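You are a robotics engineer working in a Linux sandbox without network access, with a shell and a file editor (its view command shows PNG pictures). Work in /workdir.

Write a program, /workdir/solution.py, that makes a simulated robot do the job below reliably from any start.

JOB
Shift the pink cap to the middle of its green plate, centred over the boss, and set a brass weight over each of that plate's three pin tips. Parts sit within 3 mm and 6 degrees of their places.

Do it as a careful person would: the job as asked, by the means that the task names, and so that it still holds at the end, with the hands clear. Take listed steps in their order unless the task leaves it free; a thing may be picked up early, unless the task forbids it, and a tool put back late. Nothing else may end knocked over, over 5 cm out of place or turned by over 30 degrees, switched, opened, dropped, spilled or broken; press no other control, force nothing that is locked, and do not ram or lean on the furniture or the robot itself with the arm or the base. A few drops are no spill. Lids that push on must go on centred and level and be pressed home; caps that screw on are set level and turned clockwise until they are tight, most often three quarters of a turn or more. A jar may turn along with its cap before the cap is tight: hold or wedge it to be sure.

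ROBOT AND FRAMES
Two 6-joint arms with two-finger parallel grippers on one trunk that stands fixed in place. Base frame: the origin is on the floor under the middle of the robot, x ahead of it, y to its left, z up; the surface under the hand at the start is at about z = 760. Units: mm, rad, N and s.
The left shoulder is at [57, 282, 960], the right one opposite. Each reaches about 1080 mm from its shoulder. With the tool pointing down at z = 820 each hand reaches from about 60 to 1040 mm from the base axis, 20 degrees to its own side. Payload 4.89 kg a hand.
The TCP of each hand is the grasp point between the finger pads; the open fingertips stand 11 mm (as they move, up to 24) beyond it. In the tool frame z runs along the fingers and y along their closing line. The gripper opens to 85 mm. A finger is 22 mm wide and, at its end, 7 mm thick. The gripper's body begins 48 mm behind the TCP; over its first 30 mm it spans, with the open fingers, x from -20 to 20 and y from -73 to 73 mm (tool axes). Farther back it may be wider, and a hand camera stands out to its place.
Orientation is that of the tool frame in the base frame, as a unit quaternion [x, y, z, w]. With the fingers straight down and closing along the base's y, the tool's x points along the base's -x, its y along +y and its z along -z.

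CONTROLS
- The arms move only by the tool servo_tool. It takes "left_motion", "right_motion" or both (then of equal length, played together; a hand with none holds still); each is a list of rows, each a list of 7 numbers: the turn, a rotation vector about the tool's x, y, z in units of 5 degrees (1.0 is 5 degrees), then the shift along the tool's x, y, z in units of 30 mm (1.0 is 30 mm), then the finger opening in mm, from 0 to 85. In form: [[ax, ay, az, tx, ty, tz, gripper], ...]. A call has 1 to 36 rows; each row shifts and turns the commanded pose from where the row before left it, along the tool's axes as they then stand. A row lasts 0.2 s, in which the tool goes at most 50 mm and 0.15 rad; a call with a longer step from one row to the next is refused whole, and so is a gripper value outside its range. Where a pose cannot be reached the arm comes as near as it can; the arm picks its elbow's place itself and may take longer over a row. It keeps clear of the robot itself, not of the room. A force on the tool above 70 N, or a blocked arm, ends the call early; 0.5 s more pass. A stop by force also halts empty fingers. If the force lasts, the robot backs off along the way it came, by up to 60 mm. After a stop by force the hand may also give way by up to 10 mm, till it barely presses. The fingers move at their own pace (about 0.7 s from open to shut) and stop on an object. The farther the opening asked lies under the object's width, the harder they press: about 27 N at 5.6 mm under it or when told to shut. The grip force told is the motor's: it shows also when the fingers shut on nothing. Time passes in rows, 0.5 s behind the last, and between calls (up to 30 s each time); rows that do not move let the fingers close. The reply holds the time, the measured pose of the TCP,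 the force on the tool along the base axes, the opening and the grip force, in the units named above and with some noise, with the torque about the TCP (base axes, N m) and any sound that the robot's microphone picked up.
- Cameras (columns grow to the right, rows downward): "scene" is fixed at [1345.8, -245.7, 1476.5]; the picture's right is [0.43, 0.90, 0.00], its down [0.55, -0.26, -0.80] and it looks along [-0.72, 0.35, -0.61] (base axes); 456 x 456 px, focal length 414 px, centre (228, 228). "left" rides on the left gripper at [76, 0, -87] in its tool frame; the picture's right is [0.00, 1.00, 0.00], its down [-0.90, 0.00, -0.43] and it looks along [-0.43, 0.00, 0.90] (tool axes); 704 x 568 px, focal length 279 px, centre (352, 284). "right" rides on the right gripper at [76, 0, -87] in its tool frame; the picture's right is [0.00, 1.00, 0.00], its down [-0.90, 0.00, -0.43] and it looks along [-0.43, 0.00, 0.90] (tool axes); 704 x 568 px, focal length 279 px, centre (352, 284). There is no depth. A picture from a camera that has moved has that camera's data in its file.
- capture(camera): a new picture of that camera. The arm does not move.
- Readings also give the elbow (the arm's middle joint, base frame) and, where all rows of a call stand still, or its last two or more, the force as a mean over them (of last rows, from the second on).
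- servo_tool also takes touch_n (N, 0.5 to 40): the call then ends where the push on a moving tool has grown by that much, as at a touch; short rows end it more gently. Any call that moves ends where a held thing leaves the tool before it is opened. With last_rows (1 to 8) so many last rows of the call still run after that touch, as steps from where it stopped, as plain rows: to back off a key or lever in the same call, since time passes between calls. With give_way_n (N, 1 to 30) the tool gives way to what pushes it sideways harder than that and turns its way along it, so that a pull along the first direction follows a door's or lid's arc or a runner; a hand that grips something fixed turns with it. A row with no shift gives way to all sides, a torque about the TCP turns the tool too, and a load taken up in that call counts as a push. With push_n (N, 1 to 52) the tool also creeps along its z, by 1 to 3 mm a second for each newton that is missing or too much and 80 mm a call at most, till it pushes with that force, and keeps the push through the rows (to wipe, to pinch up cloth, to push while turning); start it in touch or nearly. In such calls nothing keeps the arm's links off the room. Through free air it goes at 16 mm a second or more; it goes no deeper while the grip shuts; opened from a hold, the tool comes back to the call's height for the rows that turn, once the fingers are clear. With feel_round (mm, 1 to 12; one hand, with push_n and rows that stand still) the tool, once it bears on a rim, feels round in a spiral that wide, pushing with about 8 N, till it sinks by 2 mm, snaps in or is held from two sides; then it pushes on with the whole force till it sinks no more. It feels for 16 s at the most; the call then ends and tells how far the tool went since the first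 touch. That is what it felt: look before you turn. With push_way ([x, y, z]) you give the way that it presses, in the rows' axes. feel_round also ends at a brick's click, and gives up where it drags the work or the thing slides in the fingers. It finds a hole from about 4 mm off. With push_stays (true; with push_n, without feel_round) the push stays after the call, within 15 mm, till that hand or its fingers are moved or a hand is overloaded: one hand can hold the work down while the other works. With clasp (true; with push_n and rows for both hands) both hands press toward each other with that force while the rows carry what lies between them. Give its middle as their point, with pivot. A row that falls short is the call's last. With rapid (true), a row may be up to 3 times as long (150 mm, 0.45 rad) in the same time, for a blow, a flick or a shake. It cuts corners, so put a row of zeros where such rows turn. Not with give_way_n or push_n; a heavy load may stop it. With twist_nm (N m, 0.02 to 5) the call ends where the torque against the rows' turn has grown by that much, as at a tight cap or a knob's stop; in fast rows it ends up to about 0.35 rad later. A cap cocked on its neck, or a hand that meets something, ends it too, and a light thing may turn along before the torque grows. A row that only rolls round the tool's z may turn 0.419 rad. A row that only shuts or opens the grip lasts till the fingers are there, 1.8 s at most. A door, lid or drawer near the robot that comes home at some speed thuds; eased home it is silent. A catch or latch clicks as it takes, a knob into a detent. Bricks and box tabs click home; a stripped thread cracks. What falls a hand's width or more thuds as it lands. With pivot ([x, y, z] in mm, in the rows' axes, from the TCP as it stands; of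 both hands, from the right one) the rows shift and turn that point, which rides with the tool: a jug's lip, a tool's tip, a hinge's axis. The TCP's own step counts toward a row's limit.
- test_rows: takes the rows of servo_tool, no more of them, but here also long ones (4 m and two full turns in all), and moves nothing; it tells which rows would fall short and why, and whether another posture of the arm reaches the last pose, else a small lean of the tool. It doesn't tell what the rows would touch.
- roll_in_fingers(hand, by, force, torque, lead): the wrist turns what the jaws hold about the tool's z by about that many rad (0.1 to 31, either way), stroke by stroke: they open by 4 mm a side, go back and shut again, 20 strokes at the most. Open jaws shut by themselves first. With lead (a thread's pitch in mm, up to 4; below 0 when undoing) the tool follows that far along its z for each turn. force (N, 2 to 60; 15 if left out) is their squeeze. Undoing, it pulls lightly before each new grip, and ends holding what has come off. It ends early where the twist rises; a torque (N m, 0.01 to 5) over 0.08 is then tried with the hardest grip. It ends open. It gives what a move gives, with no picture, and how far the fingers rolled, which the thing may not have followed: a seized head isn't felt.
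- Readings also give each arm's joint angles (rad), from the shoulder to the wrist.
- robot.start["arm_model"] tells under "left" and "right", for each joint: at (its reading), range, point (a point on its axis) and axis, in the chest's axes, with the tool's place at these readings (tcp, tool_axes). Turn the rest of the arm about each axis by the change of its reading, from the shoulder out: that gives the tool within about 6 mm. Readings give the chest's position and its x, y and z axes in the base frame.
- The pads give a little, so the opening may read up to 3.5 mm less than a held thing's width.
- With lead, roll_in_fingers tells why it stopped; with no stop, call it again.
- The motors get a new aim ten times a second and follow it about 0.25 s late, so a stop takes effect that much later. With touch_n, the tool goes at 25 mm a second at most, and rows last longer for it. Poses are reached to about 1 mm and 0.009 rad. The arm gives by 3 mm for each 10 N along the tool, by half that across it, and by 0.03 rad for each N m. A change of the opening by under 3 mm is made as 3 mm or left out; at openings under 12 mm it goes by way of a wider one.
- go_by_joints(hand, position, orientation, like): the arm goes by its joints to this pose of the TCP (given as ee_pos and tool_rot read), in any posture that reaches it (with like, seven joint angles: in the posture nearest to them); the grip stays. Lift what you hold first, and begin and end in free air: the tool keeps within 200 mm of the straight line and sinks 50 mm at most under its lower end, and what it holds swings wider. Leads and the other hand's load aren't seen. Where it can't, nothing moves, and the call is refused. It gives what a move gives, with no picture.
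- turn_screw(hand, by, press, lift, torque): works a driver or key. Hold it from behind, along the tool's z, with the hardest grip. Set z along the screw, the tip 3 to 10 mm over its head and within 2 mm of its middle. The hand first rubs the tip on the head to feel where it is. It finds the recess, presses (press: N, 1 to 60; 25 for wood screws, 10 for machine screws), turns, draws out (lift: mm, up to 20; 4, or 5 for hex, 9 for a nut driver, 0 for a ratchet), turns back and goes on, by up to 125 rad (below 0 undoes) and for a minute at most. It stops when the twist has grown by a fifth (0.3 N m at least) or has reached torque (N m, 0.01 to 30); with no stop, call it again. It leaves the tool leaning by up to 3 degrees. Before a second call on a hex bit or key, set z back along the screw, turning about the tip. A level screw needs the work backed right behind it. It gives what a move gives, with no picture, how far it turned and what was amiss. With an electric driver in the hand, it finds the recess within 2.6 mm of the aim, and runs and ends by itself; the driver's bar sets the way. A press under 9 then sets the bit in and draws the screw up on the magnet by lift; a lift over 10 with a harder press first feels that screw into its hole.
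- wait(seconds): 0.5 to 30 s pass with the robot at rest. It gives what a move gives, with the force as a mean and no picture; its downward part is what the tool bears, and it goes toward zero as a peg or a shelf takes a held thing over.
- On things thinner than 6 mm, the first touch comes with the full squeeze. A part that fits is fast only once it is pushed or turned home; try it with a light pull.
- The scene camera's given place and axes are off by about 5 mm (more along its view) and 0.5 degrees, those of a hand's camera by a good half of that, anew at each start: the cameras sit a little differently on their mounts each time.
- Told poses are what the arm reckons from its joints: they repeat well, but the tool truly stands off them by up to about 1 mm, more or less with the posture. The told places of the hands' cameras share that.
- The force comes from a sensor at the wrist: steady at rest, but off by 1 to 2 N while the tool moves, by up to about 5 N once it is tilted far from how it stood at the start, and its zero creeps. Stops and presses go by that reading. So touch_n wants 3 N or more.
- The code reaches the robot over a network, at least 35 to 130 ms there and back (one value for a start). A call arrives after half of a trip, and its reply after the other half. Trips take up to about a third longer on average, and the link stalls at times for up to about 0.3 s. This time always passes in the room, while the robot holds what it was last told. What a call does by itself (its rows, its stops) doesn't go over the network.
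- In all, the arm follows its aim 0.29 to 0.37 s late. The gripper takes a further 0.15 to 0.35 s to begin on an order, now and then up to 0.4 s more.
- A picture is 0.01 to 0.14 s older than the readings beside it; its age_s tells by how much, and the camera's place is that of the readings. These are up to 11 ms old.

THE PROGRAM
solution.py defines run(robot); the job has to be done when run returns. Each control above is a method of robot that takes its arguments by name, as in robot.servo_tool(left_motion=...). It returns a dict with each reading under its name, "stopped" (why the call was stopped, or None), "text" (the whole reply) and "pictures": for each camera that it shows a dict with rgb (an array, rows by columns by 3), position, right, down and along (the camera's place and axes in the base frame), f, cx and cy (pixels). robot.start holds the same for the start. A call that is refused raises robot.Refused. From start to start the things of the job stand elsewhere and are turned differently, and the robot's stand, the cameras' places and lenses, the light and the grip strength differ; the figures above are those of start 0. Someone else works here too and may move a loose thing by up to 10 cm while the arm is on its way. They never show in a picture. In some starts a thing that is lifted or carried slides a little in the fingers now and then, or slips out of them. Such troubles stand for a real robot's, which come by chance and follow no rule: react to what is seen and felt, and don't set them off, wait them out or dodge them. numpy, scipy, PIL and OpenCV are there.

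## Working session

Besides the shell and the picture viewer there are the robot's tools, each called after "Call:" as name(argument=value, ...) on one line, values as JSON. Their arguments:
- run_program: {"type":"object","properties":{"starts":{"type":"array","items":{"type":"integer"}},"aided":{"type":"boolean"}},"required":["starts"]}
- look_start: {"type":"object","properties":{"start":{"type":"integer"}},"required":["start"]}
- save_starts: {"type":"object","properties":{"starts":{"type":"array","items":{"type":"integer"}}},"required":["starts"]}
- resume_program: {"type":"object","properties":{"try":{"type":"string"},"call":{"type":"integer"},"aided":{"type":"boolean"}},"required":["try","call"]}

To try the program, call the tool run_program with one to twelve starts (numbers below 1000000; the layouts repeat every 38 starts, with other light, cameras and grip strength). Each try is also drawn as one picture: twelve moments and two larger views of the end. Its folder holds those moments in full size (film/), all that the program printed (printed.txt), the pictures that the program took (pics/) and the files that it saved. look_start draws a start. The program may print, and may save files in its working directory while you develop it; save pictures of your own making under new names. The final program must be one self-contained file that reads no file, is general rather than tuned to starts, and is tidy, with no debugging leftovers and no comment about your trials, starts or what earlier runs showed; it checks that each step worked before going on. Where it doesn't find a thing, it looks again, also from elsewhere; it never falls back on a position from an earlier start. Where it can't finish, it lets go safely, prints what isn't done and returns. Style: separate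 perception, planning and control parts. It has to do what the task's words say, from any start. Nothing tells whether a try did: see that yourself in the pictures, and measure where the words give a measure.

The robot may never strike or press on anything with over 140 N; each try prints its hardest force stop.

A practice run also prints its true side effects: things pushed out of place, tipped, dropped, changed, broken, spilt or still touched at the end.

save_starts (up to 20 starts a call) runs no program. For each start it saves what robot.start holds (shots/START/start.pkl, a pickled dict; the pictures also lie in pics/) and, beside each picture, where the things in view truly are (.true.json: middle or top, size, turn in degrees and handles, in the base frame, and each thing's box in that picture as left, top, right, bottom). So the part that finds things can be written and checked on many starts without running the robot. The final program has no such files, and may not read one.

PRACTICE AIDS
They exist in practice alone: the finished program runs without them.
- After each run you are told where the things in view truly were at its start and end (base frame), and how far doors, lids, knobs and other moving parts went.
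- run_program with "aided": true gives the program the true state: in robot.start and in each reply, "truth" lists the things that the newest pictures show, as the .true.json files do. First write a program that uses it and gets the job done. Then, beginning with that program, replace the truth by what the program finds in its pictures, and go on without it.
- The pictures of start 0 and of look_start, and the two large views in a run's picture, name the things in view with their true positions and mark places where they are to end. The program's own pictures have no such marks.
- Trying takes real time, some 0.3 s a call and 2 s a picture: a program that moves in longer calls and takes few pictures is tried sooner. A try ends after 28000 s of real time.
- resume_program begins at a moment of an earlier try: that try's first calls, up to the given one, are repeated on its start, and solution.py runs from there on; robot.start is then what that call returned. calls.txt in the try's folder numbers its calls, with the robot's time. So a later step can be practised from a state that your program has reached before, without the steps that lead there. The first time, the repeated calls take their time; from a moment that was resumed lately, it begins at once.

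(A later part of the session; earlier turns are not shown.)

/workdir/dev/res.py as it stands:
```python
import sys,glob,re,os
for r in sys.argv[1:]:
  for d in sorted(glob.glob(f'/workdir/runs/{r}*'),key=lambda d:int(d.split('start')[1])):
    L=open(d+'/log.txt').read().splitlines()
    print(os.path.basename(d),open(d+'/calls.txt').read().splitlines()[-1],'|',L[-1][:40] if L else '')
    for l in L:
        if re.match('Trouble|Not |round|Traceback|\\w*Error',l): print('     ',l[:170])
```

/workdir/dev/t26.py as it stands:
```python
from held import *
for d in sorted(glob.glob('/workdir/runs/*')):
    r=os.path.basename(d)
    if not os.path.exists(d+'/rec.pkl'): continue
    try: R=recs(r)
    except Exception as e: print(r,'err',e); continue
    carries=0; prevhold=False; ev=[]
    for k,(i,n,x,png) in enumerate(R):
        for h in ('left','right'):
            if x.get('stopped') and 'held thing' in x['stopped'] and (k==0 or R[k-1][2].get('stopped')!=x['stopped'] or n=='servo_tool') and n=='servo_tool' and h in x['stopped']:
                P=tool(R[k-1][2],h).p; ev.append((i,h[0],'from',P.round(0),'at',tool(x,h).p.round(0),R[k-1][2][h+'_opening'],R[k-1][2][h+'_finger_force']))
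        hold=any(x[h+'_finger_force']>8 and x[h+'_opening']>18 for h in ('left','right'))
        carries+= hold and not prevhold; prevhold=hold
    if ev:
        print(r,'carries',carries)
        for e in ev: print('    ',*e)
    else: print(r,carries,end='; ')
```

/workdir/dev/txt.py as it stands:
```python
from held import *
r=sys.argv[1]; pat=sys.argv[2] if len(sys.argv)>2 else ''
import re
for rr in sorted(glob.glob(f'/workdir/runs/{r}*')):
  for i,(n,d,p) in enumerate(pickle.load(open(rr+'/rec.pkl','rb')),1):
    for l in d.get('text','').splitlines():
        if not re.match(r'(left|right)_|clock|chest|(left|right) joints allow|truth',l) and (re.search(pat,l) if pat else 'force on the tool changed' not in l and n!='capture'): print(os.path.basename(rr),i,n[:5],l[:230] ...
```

Call:
run_program(starts=[171,172,173,174,175,176,177,178,179,180,181,182])

```text
start 171: the program ran to its end; ended at 381 s after 163 calls; force stops 0; side effects: none; picture: runs/023_start171/film.png
truly, at the start (base frame, mm): pink cap middle [823.0, -45.0, 772.0], turned 86.0 degrees; brass weight middle [627.0, -60.0, 775.0], turned 96.0 degrees; brass weight middle [515.0, -241.0, 775.0], turned 2.0 degrees; brass weight middle [407.0, -208.0, 775.0], turned -81.0 degrees; batch card middle [565.0, 135.0, 760.0], its own corners [[507.0, 65.0, 760.0], [612.0, 58.0, 760.0], [623.0, 205.0, 760.0], [518.0, 212.0, 760.0]], 100% lying open; ink pad middle [565.0, 295.0, 768.0], turned -90.0 degrees; sponge middle [560.0, -420.0, 776.0]; bench scale tare button middle [701.0, -546.0, 779.0], slid to -0.0 (shut 0.0, open 2.0); rubber stamp middle [585.0, 410.0, 799.0], turned -85.0 degrees; sample cup middle [610.0, -610.0, 793.0], turned -90.0 degrees; bench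 scale middle [800.0, -475.0, 769.0], turned -90.0 degrees; glue pump middle [868.0, -665.0, 934.0], slid to -0.0 (shut 0.0, open 13.0); hex key middle [550.0, -35.0, 762.0], turned -65.0 degrees; blank left-hand green plate middle [773.0, -211.0, 767.0], turned -88.0 degrees; sample cup middle [650.0, -695.0, 793.0], turned -90.0 degrees
truly, at the end (base frame, mm): pink cap middle [881.0, 124.0, 815.0], turned -94.0 degrees; brass weight middle [978.0, 31.0, 817.0], turned 115.0 degrees; brass weight middle [978.0, 148.0, 817.0], turned 46.0 degrees; brass weight middle [767.0, 30.0, 817.0], turned -55.0 degrees; sample cup middle [610.0, -610.0, 793.0], turned -90.0 degrees; scrap tin middle [535.0, -785.0, 785.0], turned -90.0 degrees; sponge middle [560.0, -420.0, 776.0]; sample cup middle [650.0, -695.0, 793.0], turned -90.0 degrees
truly, parts that move: bench scale tare button slides from 0 (shut) to 2 (open) mm: -0 at the start, -0 to -0 on the way, -0 at the end; glue pump slides from 0 (shut) to 13 (open) mm: -0 at the start, -0 to -0 on the way, -0 at the end; short fixture drawer slides from 0 (shut) to 420 (open) mm: 0 at the start, 0 to 0 on the way, 0 at the end
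Trouble: stopped in row 21 (left hand): the held thing left the tool; the commanded pose is now the measured o
Trouble: the weight is no longer where it was seen.
Done: the cap and the three weights are in place.

start 172: the program ran to its end; ended at 198 s after 95 calls; force stops 0; side effects: none; picture: runs/023_start172/film.png
truly, at the start (base frame, mm): pink cap middle [844.0, 241.0, 816.0], turned -94.0 degrees; brass weight middle [617.0, -125.0, 775.0], turned -113.0 degrees; brass weight middle [464.0, -40.0, 775.0], turned -76.0 degrees; brass weight middle [675.0, 89.0, 775.0], turned 154.0 degrees; sponge middle [610.0, -270.0, 776.0]; batch card middle [615.0, 285.0, 760.0], its own corners [[558.0, 215.0, 760.0], [662.0, 207.0, 760.0], [673.0, 355.0, 760.0], [568.0, 362.0, 760.0]], 100% lying open; ink pad middle [615.0, 445.0, 768.0], turned -90.0 degrees; hex key middle [600.0, 115.0, 762.0], turned -65.0 degrees; sample cup middle [660.0, -460.0, 793.0], turned -90.0 degrees; blank left-hand green plate middle [823.0, -61.0, 767.0], turned -88.0 degrees; rubber stamp middle [635.0, 560.0, 799.0], turned -85.0 degrees; bench scale middle [850.0, -325.0, 769.0], turned -90.0 degrees; sample cup middle [700.0, -545.0, 793.0], turned -90.0 degrees
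truly, at the end (base frame, mm): pink cap middle [931.0, 274.0, 815.0], turned -89.0 degrees; brass weight middle [1028.0, 181.0, 817.0], turned -73.0 degrees; brass weight middle [817.0, 181.0, 817.0], turned -49.0 degrees; brass weight middle [1029.0, 298.0, 817.0], turned 170.0 degrees; scrap tin middle [585.0, -635.0, 785.0], turned -90.0 degrees; mixing stick middle [683.0, -650.0, 831.0], turned -90.0 degrees; ink pad middle [615.0, 445.0, 768.0], turned -90.0 degrees
truly, parts that move: short fixture drawer slides from 0 (shut) to 420 (open) mm: 0 at the start, 0 to 0 on the way, 0 at the end
Done: the cap and the three weights are in place.

start 173: the program ran to its end; ended at 288 s after 148 calls; force stops 0; side effects: none; picture: runs/023_start173/film.png
truly, at the start (base frame, mm): pink cap middle [834.0, 62.0, 816.0], turned -161.0 degrees; brass weight middle [460.0, -104.0, 775.0], turned 111.0 degrees; brass weight middle [480.0, -348.0, 775.0], turned -147.0 degrees; brass weight middle [568.0, -184.0, 775.0], turned -47.0 degrees; batch card middle [565.0, 135.0, 760.0], its own corners [[508.0, 65.0, 760.0], [612.0, 57.0, 760.0], [623.0, 205.0, 760.0], [518.0, 212.0, 760.0]], 100% lying open; hex key middle [550.0, -35.0, 762.0], turned -65.0 degrees; ink pad middle [565.0, 295.0, 768.0], turned -90.0 degrees; sponge middle [560.0, -420.0, 776.0]; rubber stamp middle [585.0, 410.0, 799.0], turned -85.0 degrees; glued left-hand green plate middle [917.0, 126.0, 805.0], turned -90.0 degrees; bench scale tare button middle [701.0, -546.0, 779.0], slid to -0.0 (shut 0.0, open 2.0); sample cup middle [610.0, -610.0, 793.0], turned -90.0 degrees; blank left-hand green plate middle [773.0, -211.0, 767.0], turned -88.0 degrees
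truly, at the end (base frame, mm): pink cap middle [881.0, 124.0, 815.0], turned -156.0 degrees; brass weight middle [979.0, 148.0, 817.0], turned 134.0 degrees; brass weight middle [766.0, 31.0, 817.0], turned -102.0 degrees; brass weight middle [978.0, 31.0, 817.0], turned -7.0 degrees; sample cup middle [610.0, -610.0, 793.0], turned -90.0 degrees; scrap tin middle [535.0, -785.0, 785.0], turned -90.0 degrees; sponge middle [560.0, -420.0, 776.0]; sample cup middle [650.0, -695.0, 793.0], turned -90.0 degrees; rubber stamp middle [585.0, 410.0, 799.0], turned -85.0 degrees
truly, parts that move: bench scale tare button slides from 0 (shut) to 2 (open) mm: -0 at the start, -0 to -0 on the way, -0 at the end; short fixture drawer slides from 0 (shut) to 420 (open) mm: 0 at the start, 0 to 0.4 on the way, 0.3 at the end
Trouble: the weight is no longer where it was seen.
Trouble: stopped in row 8 (left hand): the held thing left the tool; the commanded pose is now the measured on
Trouble: stopped in row 6 (left hand): the held thing left the tool; the commanded pose is now the measured on
Trouble: stopped in row 8 (left hand): the held thing left the tool; the commanded pose is now the measured on
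Done: the cap and the three weights are in place.

start 174: the program ran to its end; ended at 202 s after 95 calls; force stops 0; side effects: none; picture: runs/023_start174/film.png
truly, at the start (base frame, mm): pink cap middle [843.0, 87.0, 816.0], turned 54.0 degrees; brass weight middle [515.0, -297.0, 775.0], turned -101.0 degrees; brass weight middle [596.0, -251.0, 775.0], turned -77.0 degrees; brass weight middle [611.0, -175.0, 775.0], turned 3.0 degrees; batch card middle [615.0, 135.0, 760.0], its own corners [[558.0, 65.0, 760.0], [662.0, 57.0, 760.0], [673.0, 205.0, 760.0], [568.0, 212.0, 760.0]], 100% lying open; ink pad middle [615.0, 295.0, 768.0], turned -90.0 degrees; sponge middle [610.0, -420.0, 776.0]; hex key middle [600.0, -35.0, 762.0], turned -65.0 degrees; rubber stamp middle [635.0, 410.0, 799.0], turned -85.0 degrees; glued left-hand green plate middle [967.0, 126.0, 805.0], turned -90.0 degrees; blank left-hand green plate middle [823.0, -211.0, 767.0], turned -88.0 degrees
truly, at the end (base frame, mm): pink cap middle [931.0, 124.0, 815.0], turned 59.0 degrees; brass weight middle [817.0, 32.0, 817.0], turned -70.0 degrees; brass weight middle [1028.0, 148.0, 817.0], turned -13.0 degrees; brass weight middle [1028.0, 31.0, 817.0], turned 43.0 degrees; scrap tin middle [585.0, -785.0, 785.0], turned -90.0 degrees; sample cup middle [660.0, -610.0, 793.0], turned -90.0 degrees
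truly, parts that move: short fixture drawer slides from 0 (shut) to 420 (open) mm: -0 at the start, -0 to 0.4 on the way, 0.3 at the end; bench scale tare button slides from 0 (shut) to 2 (open) mm: -0 at the start, -0 to -0 on the way, -0 at the end
Done: the cap and the three weights are in place.

start 175: the program ran to its end; ended at 501 s after 228 calls; force stops 0; side effects: none; picture: runs/023_start175/film.png
truly, at the start (base frame, mm): pink cap middle [905.0, 287.0, 815.0], turned -20.0 degrees; brass weight middle [533.0, -95.0, 775.0], turned 39.0 degrees; brass weight middle [497.0, -46.0, 775.0], turned 18.0 degrees; brass weight middle [536.0, 22.0, 775.0], turned -98.0 degrees; sponge middle [560.0, -270.0, 776.0]; ink pad middle [565.0, 445.0, 768.0], turned -90.0 degrees; batch card middle [565.0, 285.0, 760.0], its own corners [[508.0, 215.0, 760.0], [612.0, 207.0, 760.0], [623.0, 355.0, 760.0], [518.0, 362.0, 760.0]], 100% lying open; rubber stamp middle [585.0, 560.0, 799.0], turned -85.0 degrees; blank left-hand green plate middle [773.0, -61.0, 767.0], turned -88.0 degrees; glued left-hand green plate middle [917.0, 276.0, 805.0], turned -90.0 degrees; bench scale tare button middle [701.0, -396.0, 779.0], slid to -0.0 (shut 0.0, open 2.0); sample cup middle [610.0, -460.0, 793.0], turned -90.0 degrees; bench scale middle [800.0, -325.0, 769.0], turned -90.0 degrees; short fixture drawer middle [891.0, 405.0, 750.0], slid to 0.0 (shut 0.0, open 420.0); hex key middle [550.0, 115.0, 762.0], turned -65.0 degrees
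truly, at the end (base frame, mm): pink cap middle [882.0, 273.0, 815.0], turned -24.0 degrees; brass weight middle [767.0, 180.0, 817.0], turned 66.0 degrees; brass weight middle [979.0, 298.0, 817.0], turned 142.0 degrees; brass weight middle [978.0, 181.0, 817.0], turned -71.0 degrees; scrap tin middle [535.0, -635.0, 785.0], turned -90.0 degrees; mixing stick middle [633.0, -650.0, 831.0], turned -90.0 degrees; rubber stamp middle [585.0, 560.0, 799.0], turned -85.0 degrees; ink pad middle [565.0, 445.0, 768.0], turned -90.0 degrees; stick pot middle [650.0, -650.0, 797.0], turned -90.0 degrees; sample cup middle [610.0, -460.0, 793.0], turned -90.0 degrees; sample cup middle [650.0, -545.0, 793.0], turned -90.0 degrees
truly, parts that move: bench scale tare button slides from 0 (shut) to 2 (open) mm: -0 at the start, -0 to -0 on the way, -0 at the end; short fixture drawer slides from 0 (shut) to 420 (open) mm: 0 at the start, 0 to 0 on the way, 0 at the end
Trouble: stopped in row 7 (left hand): the held thing left the tool; the commanded pose is now the measured on
Trouble: stopped in row 10 (left hand): the held thing left the tool; the commanded pose is now the measured o
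Trouble: stopped in row 6 (left hand): the held thing left the tool; the commanded pose is now the measured on
Trouble: stopped in row 6 (left hand): the held thing left the tool; the commanded pose is now the measured on
Trouble: stopped in row 12 (left hand): the held thing left the tool; the commanded pose is now the measured o
Done: the cap and the three weights are in place.

start 176: the program ran to its end; ended at 365 s after 160 calls; force stops 0; side effects: none; picture: runs/023_start176/film.png
truly, at the start (base frame, mm): pink cap middle [910.0, 254.0, 816.0], turned 123.0 degrees; brass weight middle [675.0, -45.0, 775.0], turned 155.0 degrees; brass weight middle [614.0, -154.0, 775.0], turned 55.0 degrees; brass weight middle [602.0, -21.0, 775.0], turned -87.0 degrees; batch card middle [715.0, 235.0, 760.0], its own corners [[658.0, 165.0, 760.0], [762.0, 157.0, 760.0], [773.0, 305.0, 760.0], [668.0, 312.0, 760.0]], 100% lying open; sponge middle [710.0, -320.0, 776.0]; ink pad middle [715.0, 395.0, 768.0], turned -90.0 degrees; hex key middle [700.0, 65.0, 762.0], turned -65.0 degrees
truly, at the end (base frame, mm): pink cap middle [1032.0, 224.0, 815.0], turned 141.0 degrees; brass weight middle [1128.0, 130.0, 817.0], turned -123.0 degrees; brass weight middle [918.0, 131.0, 817.0], turned 83.0 degrees; brass weight middle [1128.0, 248.0, 817.0], turned -47.0 degrees
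truly, parts that move: short fixture drawer slides from 0 (shut) to 420 (open) mm: 0 at the start, 0 to 100.4 on the way, 0.2 at the end; bench scale tare button slides from 0 (shut) to 2 (open) mm: -0 at the start, -0 to -0 on the way, -0 at the end
Trouble: stopped in row 6 (left hand): the held thing left the tool; the commanded pose is now the measured on
Done: the cap and the three weights are in place.

start 177: the program ran to its end; ended at 252 s after 119 calls; force stops 0; side effects: none; picture: runs/023_start177/film.png
truly, at the start (base frame, mm): pink cap middle [758.0, 213.0, 816.0], turned -37.0 degrees; brass weight middle [482.0, -155.0, 775.0], turned 33.0 degrees; brass weight middle [430.0, -81.0, 775.0], turned 111.0 degrees; brass weight middle [553.0, -87.0, 775.0], turned -165.0 degrees; batch card middle [565.0, 235.0, 760.0], its own corners [[508.0, 165.0, 760.0], [612.0, 157.0, 760.0], [623.0, 305.0, 760.0], [518.0, 312.0, 760.0]], 100% lying open; sponge middle [560.0, -320.0, 776.0]; bench scale tare button middle [701.0, -446.0, 779.0], slid to -0.0 (shut 0.0, open 2.0); bench scale middle [800.0, -375.0, 769.0], turned -90.0 degrees; ink pad middle [565.0, 395.0, 768.0], turned -90.0 degrees; hex key middle [550.0, 65.0, 762.0], turned -65.0 degrees; blank left-hand green plate middle [773.0, -111.0, 767.0], turned -88.0 degrees; sample cup middle [610.0, -510.0, 793.0], turned -90.0 degrees; glue pump middle [867.0, -565.0, 934.0], slid to -0.0 (shut 0.0, open 13.0); rubber stamp middle [585.0, 510.0, 799.0], turned -85.0 degrees; sample cup middle [650.0, -595.0, 793.0], turned -90.0 degrees; glue pot middle [885.0, -565.0, 831.0], turned -90.0 degrees
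truly, at the end (base frame, mm): pink cap middle [882.0, 223.0, 815.0], turned -36.0 degrees; brass weight middle [978.0, 248.0, 817.0], turned 73.0 degrees; brass weight middle [766.0, 131.0, 817.0], turned 140.0 degrees; brass weight middle [978.0, 131.0, 817.0], turned -141.0 degrees; scrap tin middle [535.0, -685.0, 785.0], turned -90.0 degrees; mixing stick middle [633.0, -700.0, 831.0], turned -90.0 degrees; rubber stamp middle [585.0, 510.0, 799.0], turned -85.0 degrees; sample cup middle [610.0, -510.0, 793.0], turned -90.0 degrees; sample cup middle [650.0, -595.0, 793.0], turned -90.0 degrees; stick pot middle [650.0, -700.0, 797.0], turned -90.0 degrees; ink pad middle [565.0, 395.0, 768.0], turned -90.0 degrees
truly, parts that move: bench scale tare button slides from 0 (shut) to 2 (open) mm: -0 at the start, -0 to -0 on the way, -0 at the end; glue pump slides from 0 (shut) to 13 (open) mm: -0 at the start, -0 to -0 on the way, -0 at the end; short fixture drawer slides from 0 (shut) to 420 (open) mm: 0 at the start, 0 to 0 on the way, 0 at the end
Done: the cap and the three weights are in place.

start 178: the program ran to its end; ended at 363 s after 152 calls; force stops 0; side effects: none; picture: runs/023_start178/film.png
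truly, at the start (base frame, mm): pink cap middle [679.0, 56.0, 773.0], turned -117.0 degrees; brass weight middle [465.0, -155.0, 775.0], turned 4.0 degrees; brass weight middle [552.0, -187.0, 775.0], turned -67.0 degrees; brass weight middle [554.0, -338.0, 775.0], turned 33.0 degrees; batch card middle [565.0, 85.0, 760.0], its own corners [[507.0, 15.0, 760.0], [612.0, 7.0, 760.0], [623.0, 155.0, 760.0], [518.0, 162.0, 760.0]], 100% lying open; ink pad middle [565.0, 245.0, 768.0], turned -90.0 degrees; sponge middle [560.0, -470.0, 776.0]; rubber stamp middle [585.0, 360.0, 799.0], turned -85.0 degrees; hex key middle [550.0, -85.0, 762.0], turned -65.0 degrees; blank left-hand green plate middle [773.0, -261.0, 767.0], turned -88.0 degrees; bench scale tare button middle [701.0, -596.0, 779.0], slid to -0.0 (shut 0.0, open 2.0); sample cup middle [610.0, -660.0, 793.0], turned -90.0 degrees; glued left-hand green plate middle [917.0, 76.0, 805.0], turned -90.0 degrees; bench scale middle [800.0, -525.0, 769.0], turned -90.0 degrees
truly, at the end (base frame, mm): pink cap middle [881.0, 74.0, 815.0], turned -83.0 degrees; brass weight middle [979.0, 98.0, 817.0], turned 37.0 degrees; brass weight middle [978.0, -20.0, 817.0], turned 17.0 degrees; brass weight middle [767.0, -20.0, 817.0], turned -45.0 degrees; sample cup middle [610.0, -660.0, 793.0], turned -90.0 degrees; sponge middle [560.0, -470.0, 776.0]; scrap tin middle [535.0, -835.0, 785.0], turned -90.0 degrees; sample cup middle [650.0, -745.0, 793.0], turned -90.0 degrees
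truly, parts that move: bench scale tare button slides from 0 (shut) to 2 (open) mm: -0 at the start, -0 to -0 on the way, -0 at the end; short fixture drawer slides from 0 (shut) to 420 (open) mm: 0 at the start, 0 to 0 on the way, 0 at the end
Trouble: stopped in row 7 (left hand): the held thing left the tool; the commanded pose is now the measured on
Trouble: stopped in row 8 (left hand): the held thing left the tool; the commanded pose is now the measured on
Done: the cap and the three weights are in place.

start 179: the program ran to its end; ended at 204 s after 97 calls; force stops 0; side effects: none; picture: runs/023_start179/film.png
truly, at the start (base frame, mm): pink cap middle [779.0, 44.0, 817.0], turned 87.0 degrees; brass weight middle [564.0, -310.0, 775.0], turned -35.0 degrees; brass weight middle [552.0, -233.0, 775.0], turned -8.0 degrees; brass weight middle [413.0, -120.0, 775.0], turned 67.0 degrees; sponge middle [560.0, -470.0, 776.0]; batch card middle [565.0, 85.0, 760.0], its own corners [[507.0, 15.0, 760.0], [612.0, 7.0, 760.0], [623.0, 155.0, 760.0], [518.0, 162.0, 760.0]], 100% lying open; blank left-hand green plate middle [773.0, -261.0, 767.0], turned -88.0 degrees; ink pad middle [565.0, 245.0, 768.0], turned -90.0 degrees; bench scale middle [800.0, -525.0, 769.0], turned -90.0 degrees; bench scale tare button middle [701.0, -596.0, 779.0], slid to -0.0 (shut 0.0, open 2.0); hex key middle [550.0, -85.0, 762.0], turned -65.0 degrees; sample cup middle [610.0, -660.0, 793.0], turned -90.0 degrees; rubber stamp middle [585.0, 360.0, 799.0], turned -85.0 degrees; glue pump middle [867.0, -715.0, 934.0], slid to -0.0 (shut 0.0, open 13.0); glued left-hand green plate middle [917.0, 76.0, 805.0], turned -90.0 degrees
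truly, at the end (base frame, mm): pink cap middle [882.0, 75.0, 815.0], turned 90.0 degrees; brass weight middle [977.0, -19.0, 817.0], turned -9.0 degrees; brass weight middle [979.0, 98.0, 817.0], turned 21.0 degrees; brass weight middle [767.0, -19.0, 817.0], turned 91.0 degrees; sample cup middle [610.0, -660.0, 793.0], turned -90.0 degrees; sponge middle [560.0, -470.0, 776.0]; scrap tin middle [535.0, -835.0, 785.0], turned -90.0 degrees; sample cup middle [650.0, -745.0, 793.0], turned -90.0 degrees
truly, parts that move: bench scale tare button slides from 0 (shut) to 2 (open) mm: -0 at the start, -0 to -0 on the way, -0 at the end; glue pump slides from 0 (shut) to 13 (open) mm: -0 at the start, -0 to -0 on the way, -0 at the end; short fixture drawer slides from 0 (shut) to 420 (open) mm: 0 at the start, 0 to 0.1 on the way, 0 at the end
Done: the cap and the three weights are in place.

start 180: the program ran to its end; ended at 207 s after 97 calls; force stops 0; side effects: none; picture: runs/023_start180/film.png
truly, at the start (base frame, mm): pink cap middle [880.0, 186.0, 817.0], turned -13.0 degrees; brass weight middle [571.0, 26.0, 775.0], turned 94.0 degrees; brass weight middle [499.0, -90.0, 775.0], turned 4.0 degrees; brass weight middle [519.0, 28.0, 775.0], turned 113.0 degrees; batch card middle [565.0, 285.0, 760.0], its own corners [[508.0, 215.0, 760.0], [612.0, 207.0, 760.0], [623.0, 355.0, 760.0], [518.0, 362.0, 760.0]], 100% lying open; sponge middle [560.0, -270.0, 776.0]; blank left-hand green plate middle [773.0, -61.0, 767.0], turned -88.0 degrees; hex key middle [550.0, 115.0, 762.0], turned -65.0 degrees; ink pad middle [565.0, 445.0, 768.0], turned -90.0 degrees; bench scale tare button middle [701.0, -396.0, 779.0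], slid to -0.0 (shut 0.0, open 2.0); bench scale middle [800.0, -325.0, 769.0], turned -90.0 degrees
truly, at the end (base frame, mm): pink cap middle [881.0, 274.0, 815.0], turned -9.0 degrees; brass weight middle [978.0, 181.0, 817.0], turned 103.0 degrees; brass weight middle [767.0, 180.0, 817.0], turned 32.0 degrees; brass weight middle [978.0, 298.0, 817.0], turned 138.0 degrees; scrap tin middle [535.0, -635.0, 785.0], turned -90.0 degrees; mixing stick middle [633.0, -650.0, 831.0], turned -90.0 degrees; ink pad middle [565.0, 445.0, 768.0], turned -90.0 degrees; stick pot middle [650.0, -650.0, 797.0], turned -90.0 degrees; sample cup middle [610.0, -460.0, 793.0], turned -90.0 degrees; sample cup middle [650.0, -545.0, 793.0], turned -90.0 degrees
truly, parts that move: bench scale tare button slides from 0 (shut) to 2 (open) mm: -0 at the start, -0 to -0 on the way, -0 at the end; short fixture drawer slides from 0 (shut) to 420 (open) mm: 0 at the start, 0 to 0 on the way, 0 at the end
Done: the cap and the three weights are in place.

start 181: the program ran to its end; ended at 192 s after 93 calls; force stops 0; side effects: none; picture: runs/023_start181/film.png
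truly, at the start (base frame, mm): pink cap middle [842.0, 260.0, 816.0], turned -60.0 degrees; brass weight middle [483.0, -87.0, 775.0], turned 119.0 degrees; brass weight middle [524.0, 22.0, 775.0], turned 49.0 degrees; brass weight middle [698.0, 87.0, 775.0], turned -34.0 degrees; batch card middle [615.0, 285.0, 760.0], its own corners [[558.0, 215.0, 760.0], [662.0, 207.0, 760.0], [673.0, 355.0, 760.0], [568.0, 362.0, 760.0]], 100% lying open; sponge middle [610.0, -270.0, 776.0]; ink pad middle [615.0, 445.0, 768.0], turned -90.0 degrees; hex key middle [600.0, 115.0, 762.0], turned -65.0 degrees; blank left-hand green plate middle [823.0, -61.0, 767.0], turned -88.0 degrees; rubber stamp middle [635.0, 560.0, 799.0], turned -85.0 degrees; bench scale tare button middle [751.0, -396.0, 779.0], slid to -0.0 (shut 0.0, open 2.0)
truly, at the end (base frame, mm): pink cap middle [931.0, 274.0, 815.0], turned -60.0 degrees; brass weight middle [1029.0, 181.0, 817.0], turned 169.0 degrees; brass weight middle [1029.0, 298.0, 817.0], turned 79.0 degrees; brass weight middle [817.0, 180.0, 817.0], turned -28.0 degrees; scrap tin middle [585.0, -635.0, 785.0], turned -90.0 degrees; rubber stamp middle [635.0, 560.0, 799.0], turned -85.0 degrees; mixing stick middle [683.0, -650.0, 831.0], turned -90.0 degrees; ink pad middle [615.0, 445.0, 768.0], turned -90.0 degrees
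truly, parts that move: bench scale tare button slides from 0 (shut) to 2 (open) mm: -0 at the start, -0 to -0 on the way, -0 at the end; short fixture drawer slides from 0 (shut) to 420 (open) mm: 0 at the start, 0 to 0 on the way, 0 at the end
Done: the cap and the three weights are in place.

start 182: the program ran to its end; ended at 246 s after 109 calls; force stops 0; side effects: none; picture: runs/023_start182/film.png
truly, at the start (base frame, mm): pink cap middle [786.0, -9.0, 817.0], turned -70.0 degrees; brass weight middle [424.0, -151.0, 775.0], turned 47.0 degrees; brass weight middle [572.0, -259.0, 775.0], turned -71.0 degrees; brass weight middle [725.0, -114.0, 775.0], turned -173.0 degrees; batch card middle [565.0, 85.0, 760.0], its own corners [[507.0, 15.0, 760.0], [612.0, 8.0, 760.0], [623.0, 155.0, 760.0], [518.0, 162.0, 760.0]], 100% lying open; ink pad middle [565.0, 245.0, 768.0], turned -90.0 degrees; rubber stamp middle [585.0, 360.0, 799.0], turned -85.0 degrees; sponge middle [560.0, -470.0, 776.0]; hex key middle [550.0, -85.0, 762.0], turned -65.0 degrees; bench scale tare button middle [701.0, -596.0, 779.0], slid to -0.0 (shut 0.0, open 2.0); bench scale middle [800.0, -525.0, 769.0], turned -90.0 degrees; sample cup middle [610.0, -660.0, 793.0], turned -90.0 degrees; blank left-hand green plate middle [773.0, -261.0, 767.0], turned -88.0 degrees; glue pump middle [868.0, -715.0, 934.0], slid to -0.0 (shut 0.0, open 13.0); glued left-hand green plate middle [916.0, 77.0, 805.0], turned -90.0 degrees
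truly, at the end (base frame, mm): pink cap middle [881.0, 74.0, 815.0], turned -45.0 degrees; brass weight middle [979.0, -19.0, 817.0], turned 73.0 degrees; brass weight middle [766.0, -19.0, 817.0], turned -47.0 degrees; brass weight middle [978.0, 98.0, 817.0], turned -158.0 degrees; sample cup middle [610.0, -660.0, 793.0], turned -90.0 degrees; sponge middle [560.0, -470.0, 776.0]; scrap tin middle [535.0, -835.0, 785.0], turned -90.0 degrees; sample cup middle [650.0, -745.0, 793.0], turned -90.0 degrees
truly, parts that move: bench scale tare button slides from 0 (shut) to 2 (open) mm: -0 at the start, -0 to -0 on the way, -0 at the end; glue pump slides from 0 (shut) to 13 (open) mm: -0 at the start, -0 to -0 on the way, -0 at the end; short fixture drawer slides from 0 (shut) to 420 (open) mm: 0 at the start, 0 to 0.1 on the way, 0.1 at the end
Trouble: stopped in row 8 (left hand): the held thing left the tool; the commanded pose is now the measured on
Done: the cap and the three weights are in place.
```

```bash
cd /workdir/dev; sed -i "s#glob.glob('/workdir/runs/\*')#glob.glob('/workdir/runs/'+sys.argv[1]+'*')#; s#R\[k-1\]\[2\]\[h+'_finger_force'\]))#R[k-1][2][h+'_finger_force'],'->',x[h+'_opening']))#" t26.py; python t26.py 023; echo; python res.py 023 | grep -v "held thing"; python txt.py 023 'leant|reach|blocked|thud'; cat ../runs/023*/log.txt | grep "^audit" | awk '{s=$NF; print s}' | sort -n | head -8 | tr '\n' ' '
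```

```text
023_start171 carries 7
     69 l from [384. 160. 812.] at [876. 123. 845.] 72.0 28.5 -> 65.3
023_start172 4; 023_start173 carries 7
     69 l from [ 458. -101.  796.] at [ 458. -101.  825.] 24.0 25.3 -> 16.3
     82 l from [ 456. -100.  826.] at [532. -64. 891.] 24.0 25.0 -> 15.6
     122 l from [ 479. -346.  792.] at [ 478. -346.  821.] 24.0 24.8 -> 16.3
023_start174 4; 023_start175 carries 11
     42 l from [533.  24. 826.] at [639.  62. 892.] 24.1 36.0 -> 14.0
     79 l from [494. -42. 827.] at [696.  98. 893.] 23.4 35.3 -> 16.1
     113 l from [414. 273. 823.] at [381. 230. 892.] 23.4 35.6 -> 13.6
     127 l from [416. 252. 794.] at [415. 252. 822.] 23.4 36.4 -> 15.7
     200 l from [531. -94. 822.] at [725. 135. 891.] 23.4 36.1 -> 16.1
023_start176 carries 6
     76 l from [679. -30. 821.] at [742.   0. 890.] 23.9 42.5 -> 15.5
023_start177 5; 023_start178 carries 7
     115 l from [ 554. -341.  792.] at [ 554. -341.  822.] 24.0 26.4 -> 15.2
     127 l from [ 553. -341.  792.] at [ 553. -341.  822.] 23.5 26.7 -> 14.8
023_start179 4; 023_start180 4; 023_start181 4; 023_start182 carries 5
     41 l from [ 422. -145.  794.] at [ 422. -145.  824.] 23.7 22.9 -> 15.6

023_start171 163 381.4 s servo_tool | Done: the cap and the three weights are 
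      Trouble: the weight is no longer where it was seen.
      round [-0.6   1.12 -1.27] stopped in row 4 (left hand): it sank and bears again, or is held from two sides; the commanded pose is now the measured one
      round2 True [-0.57  1.11 -1.28] [0.6, -1.2, 0.5]
023_start172 95 197.7 s servo_tool | Done: the cap and the three weights are 
      round [-1.7   0.68  0.25] stopped in row 4 (left hand): it sank and bears again, or is held from two sides; the commanded pose is now the measured one
      round2 True [-1.7   0.68  0.25] [0.4, -0.1, 0.4]
023_start173 148 288.4 s servo_tool | Done: the cap and the three weights are 
      Trouble: the weight is no longer where it was seen.
      round [-1.72  1.8   0.04] stopped in row 4 (left hand): it sank and bears again, or is held from two sides; the commanded pose is now the measured one
      round2 True [-1.78  1.68  0.03] [0.4, -0.7, 0.2]
023_start174 95 202.1 s servo_tool | Done: the cap and the three weights are 
      round [-0.81  2.19  0.09] stopped in row 4 (left hand): it sank and bears again, or is held from two sides; the commanded pose is now the measured one
      round2 True [-0.87  2.11  0.09] [0.3, -0.1, 1.4]
023_start175 228 500.9 s servo_tool | Done: the cap and the three weights are 
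023_start176 160 365.0 s servo_tool | Done: the cap and the three weights are 
      round [-0.61  1.39 -0.18] stopped in row 4 (left hand): it sank and bears again, or is held from two sides; the commanded pose is now the measured one
      round2 True [-0.61  1.39 -0.18] [0.3, -1.6, 0.5]
      round [-0.91  0.13  1.29] stopped in row 4 (left hand): it sank and bears again, or is held from two sides; the commanded pose is now the measured one
      round2 True [-0.8   0.02  1.3 ] [0.2, -1.2, 0.0]
      round [-0.21  1.79 -1.08] stopped in row 4 (left hand): it sank and bears again, or is held from two sides; the commanded pose is now the measured one
      round2 True [-0.21  1.79 -1.08] [0.0, -0.7, 0.8]
023_start177 119 251.6 s servo_tool | Done: the cap and the three weights are 
      round [-2.01  1.37 -0.65] stopped in row 4 (left hand): it sank and bears again, or is held from two sides; the commanded pose is now the measured one
      round2 True [-2.01  1.47 -0.65] [0.3, -0.2, 1.2]
023_start178 152 363.3 s servo_tool | Done: the cap and the three weights are 
023_start179 97 204.2 s servo_tool | Done: the cap and the three weights are 
      round [-0.66  1.68 -0.34] stopped in row 4 (left hand): it sank and bears again, or is held from two sides; the commanded pose is now the measured one
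      round2 True [-0.66  1.58 -0.44] [0.9, -0.1, 0.8]
      round [-1.58  1.58  0.08] stopped in row 4 (left hand): it sank and bears again, or is held from two sides; the commanded pose is now the measured one
      round2 True [-1.55  1.56  0.08] [0.4, 0.7, 0.4]
023_start180 97 207.3 s servo_tool | Done: the cap and the three weights are 
023_start181 93 191.8 s servo_tool | Done: the cap and the three weights are 
023_start182 109 245.7 s servo_tool | Done: the cap and the three weights are 
      round [1.27 0.99 0.23] None
      round2 True [1.27 0.99 0.33] [-2.6, 2.1, 1.7]
      round [-1.34  1.34  0.3 ] stopped in row 4 (left hand): it sank and bears again, or is held from two sides; the commanded pose is now the measured one
      round2 True [-1.34  1.24  0.3 ] [0.0, 0.4, 0.9]
023_start173 82 servo heard: thud
023_start175 42 servo heard: thud
023_start175 79 servo heard: thud
023_start175 200 servo heard: thud
023_start176 76 servo heard: thud
0.43 0.44 0.51 0.56 0.57 0.58 0.59 0.6 
```

View /workdir/runs/023_start175/film.png

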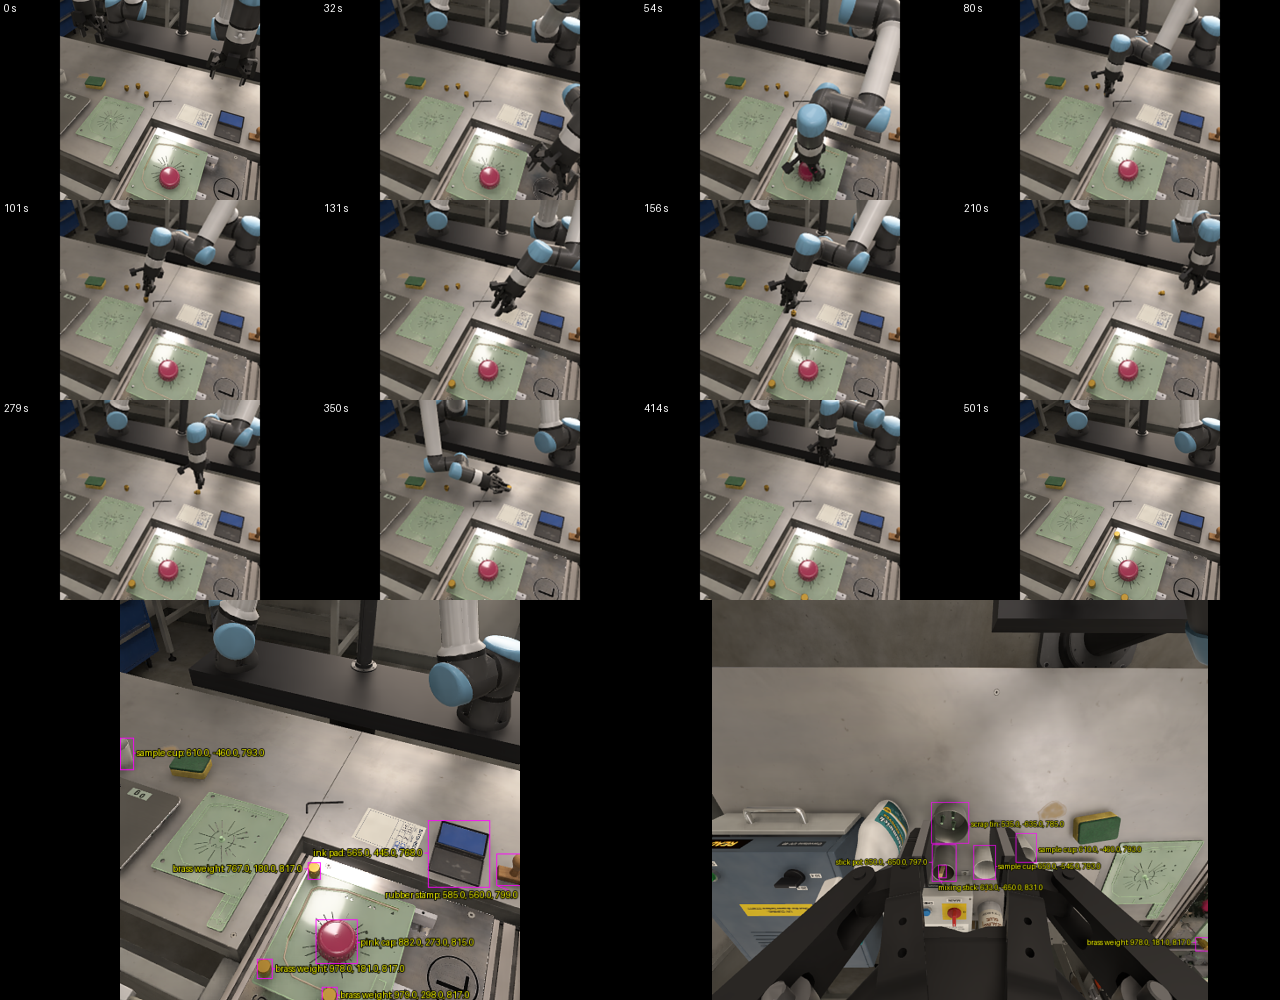

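```bash
cd /workdir/runs; for d in 023*; do echo -n "${d#023_start}: "; grep -E "^put|^round " $d/log.txt | sed -E 's/stopped.*//; s/slack.*//; s/put (w|c)[a-z]* True/|\1/; s/round/->/; s/ +/ /g' | tr '\n' ' '; echo; done; cat ../dev/fin.py | head -20
```

```text
171: |c [-0.04 -0.4 -0.71]  |c [-0.01 0.63 -0.34]  |c [-0.37 0.61 -0.35]  |w [-0.54 0.3 -0.88]  |w [-0.5 -0.21 -0.39]  |w [-0.59 0.93 1.33]  -> [-0.6 1.12 -1.27]  
172: |c [ 0.06 0.11 -0.81]  |w [-0.49 0.03 -0.2 ]  |w [-0.51 0.08 0.75]  |w [-0.53 0.59 1.24]  -> [-1.7 0.68 0.25]  
173: |c [-0.42 -0.97 1.06]  |w [-0.36 -0.14 0.19]  |w [-0.92 -0.17 -0.94]  |w [-0.9 0.84 1.45]  -> [-1.72 1.8 0.04]  
174: |c [-0.18 -0.45 1.42]  |w [-0.18 0.42 0.13]  |w [ 0.06 -0.32 -0.33]  |w [-0.43 0.42 1.52]  -> [-0.81 2.19 0.09]  
175: |c [ 0.04 -0.24 -0.83]  |w [-0.64 0.64 1. ]  |w [ 0.21 0. -1.56]  |w [-0.08 -0.72 0.18]  |w [-0.69 -0.09 0.14]  |w [-0.57 0.46 0.18]  
176: |c [-0.43 -0.55 1.61]  |c [0.36 0.2 0.38]  |w [-0.16 1.36 1.41]  -> [-0.61 1.39 -0.18]  |w [-0.23 0.36 1.4 ]  -> [-0.91 0.13 1.29]  |w [-0.13 -0.05 2.1 ]  -> [-0.21 1.79 -1.08]  
177: |c [-0.43 -0.26 -0.68]  |c [ 0.54 -0.11 -0.94]  |w [-0.52 0.3 0.72]  |w [-1.25 -0.31 0.83]  |w [-0.31 0.47 1.85]  -> [-2.01 1.37 -0.65]  
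178: |c [0.02 0.04 6.11]  |c [-0.04 -0.05 0.7 ]  |w [0.94 1.19 0.57]  |w [-0.12 -0.19 -0.57]  |w [0.04 0.6 0.87]  
179: |c [0.54 0.11 1.26]  |w [0.25 1.2 1.34]  -> [-0.66 1.68 -0.34]  |w [-0.26 -0.06 -0.75]  |w [-0.23 0.99 1.68]  -> [-1.58 1.58 0.08]  
180: |c [ 0.05 -0.47 -0.46]  |w [-1.27 0.67 0.48]  |w [-1.09 -0.04 0.16]  |w [-0.06 0.36 -0.36]  
181: |c [-0.21 0.23 -0.86]  |w [-0.35 0.2 0.04]  |w [-0.48 0.35 0.44]  |w [-0.16 0.67 0.96]  
182: |c [0.74 0.06 2.24]  |w [0.53 1.39 1.83]  -> [1.27 0.99 0.23] None |w [-0.4 -0.05 -1.67]  |w [-0.38 0.56 1.99]  -> [-1.34 1.34 0.3 ]  
import sys,glob,re,os,json
from util import *
# final truth check from the run's own report
for d in sorted(sum((glob.glob(f'/workdir/runs/{r}*') for r in sys.argv[1:]),[])): print(d,os.listdir(d))
```

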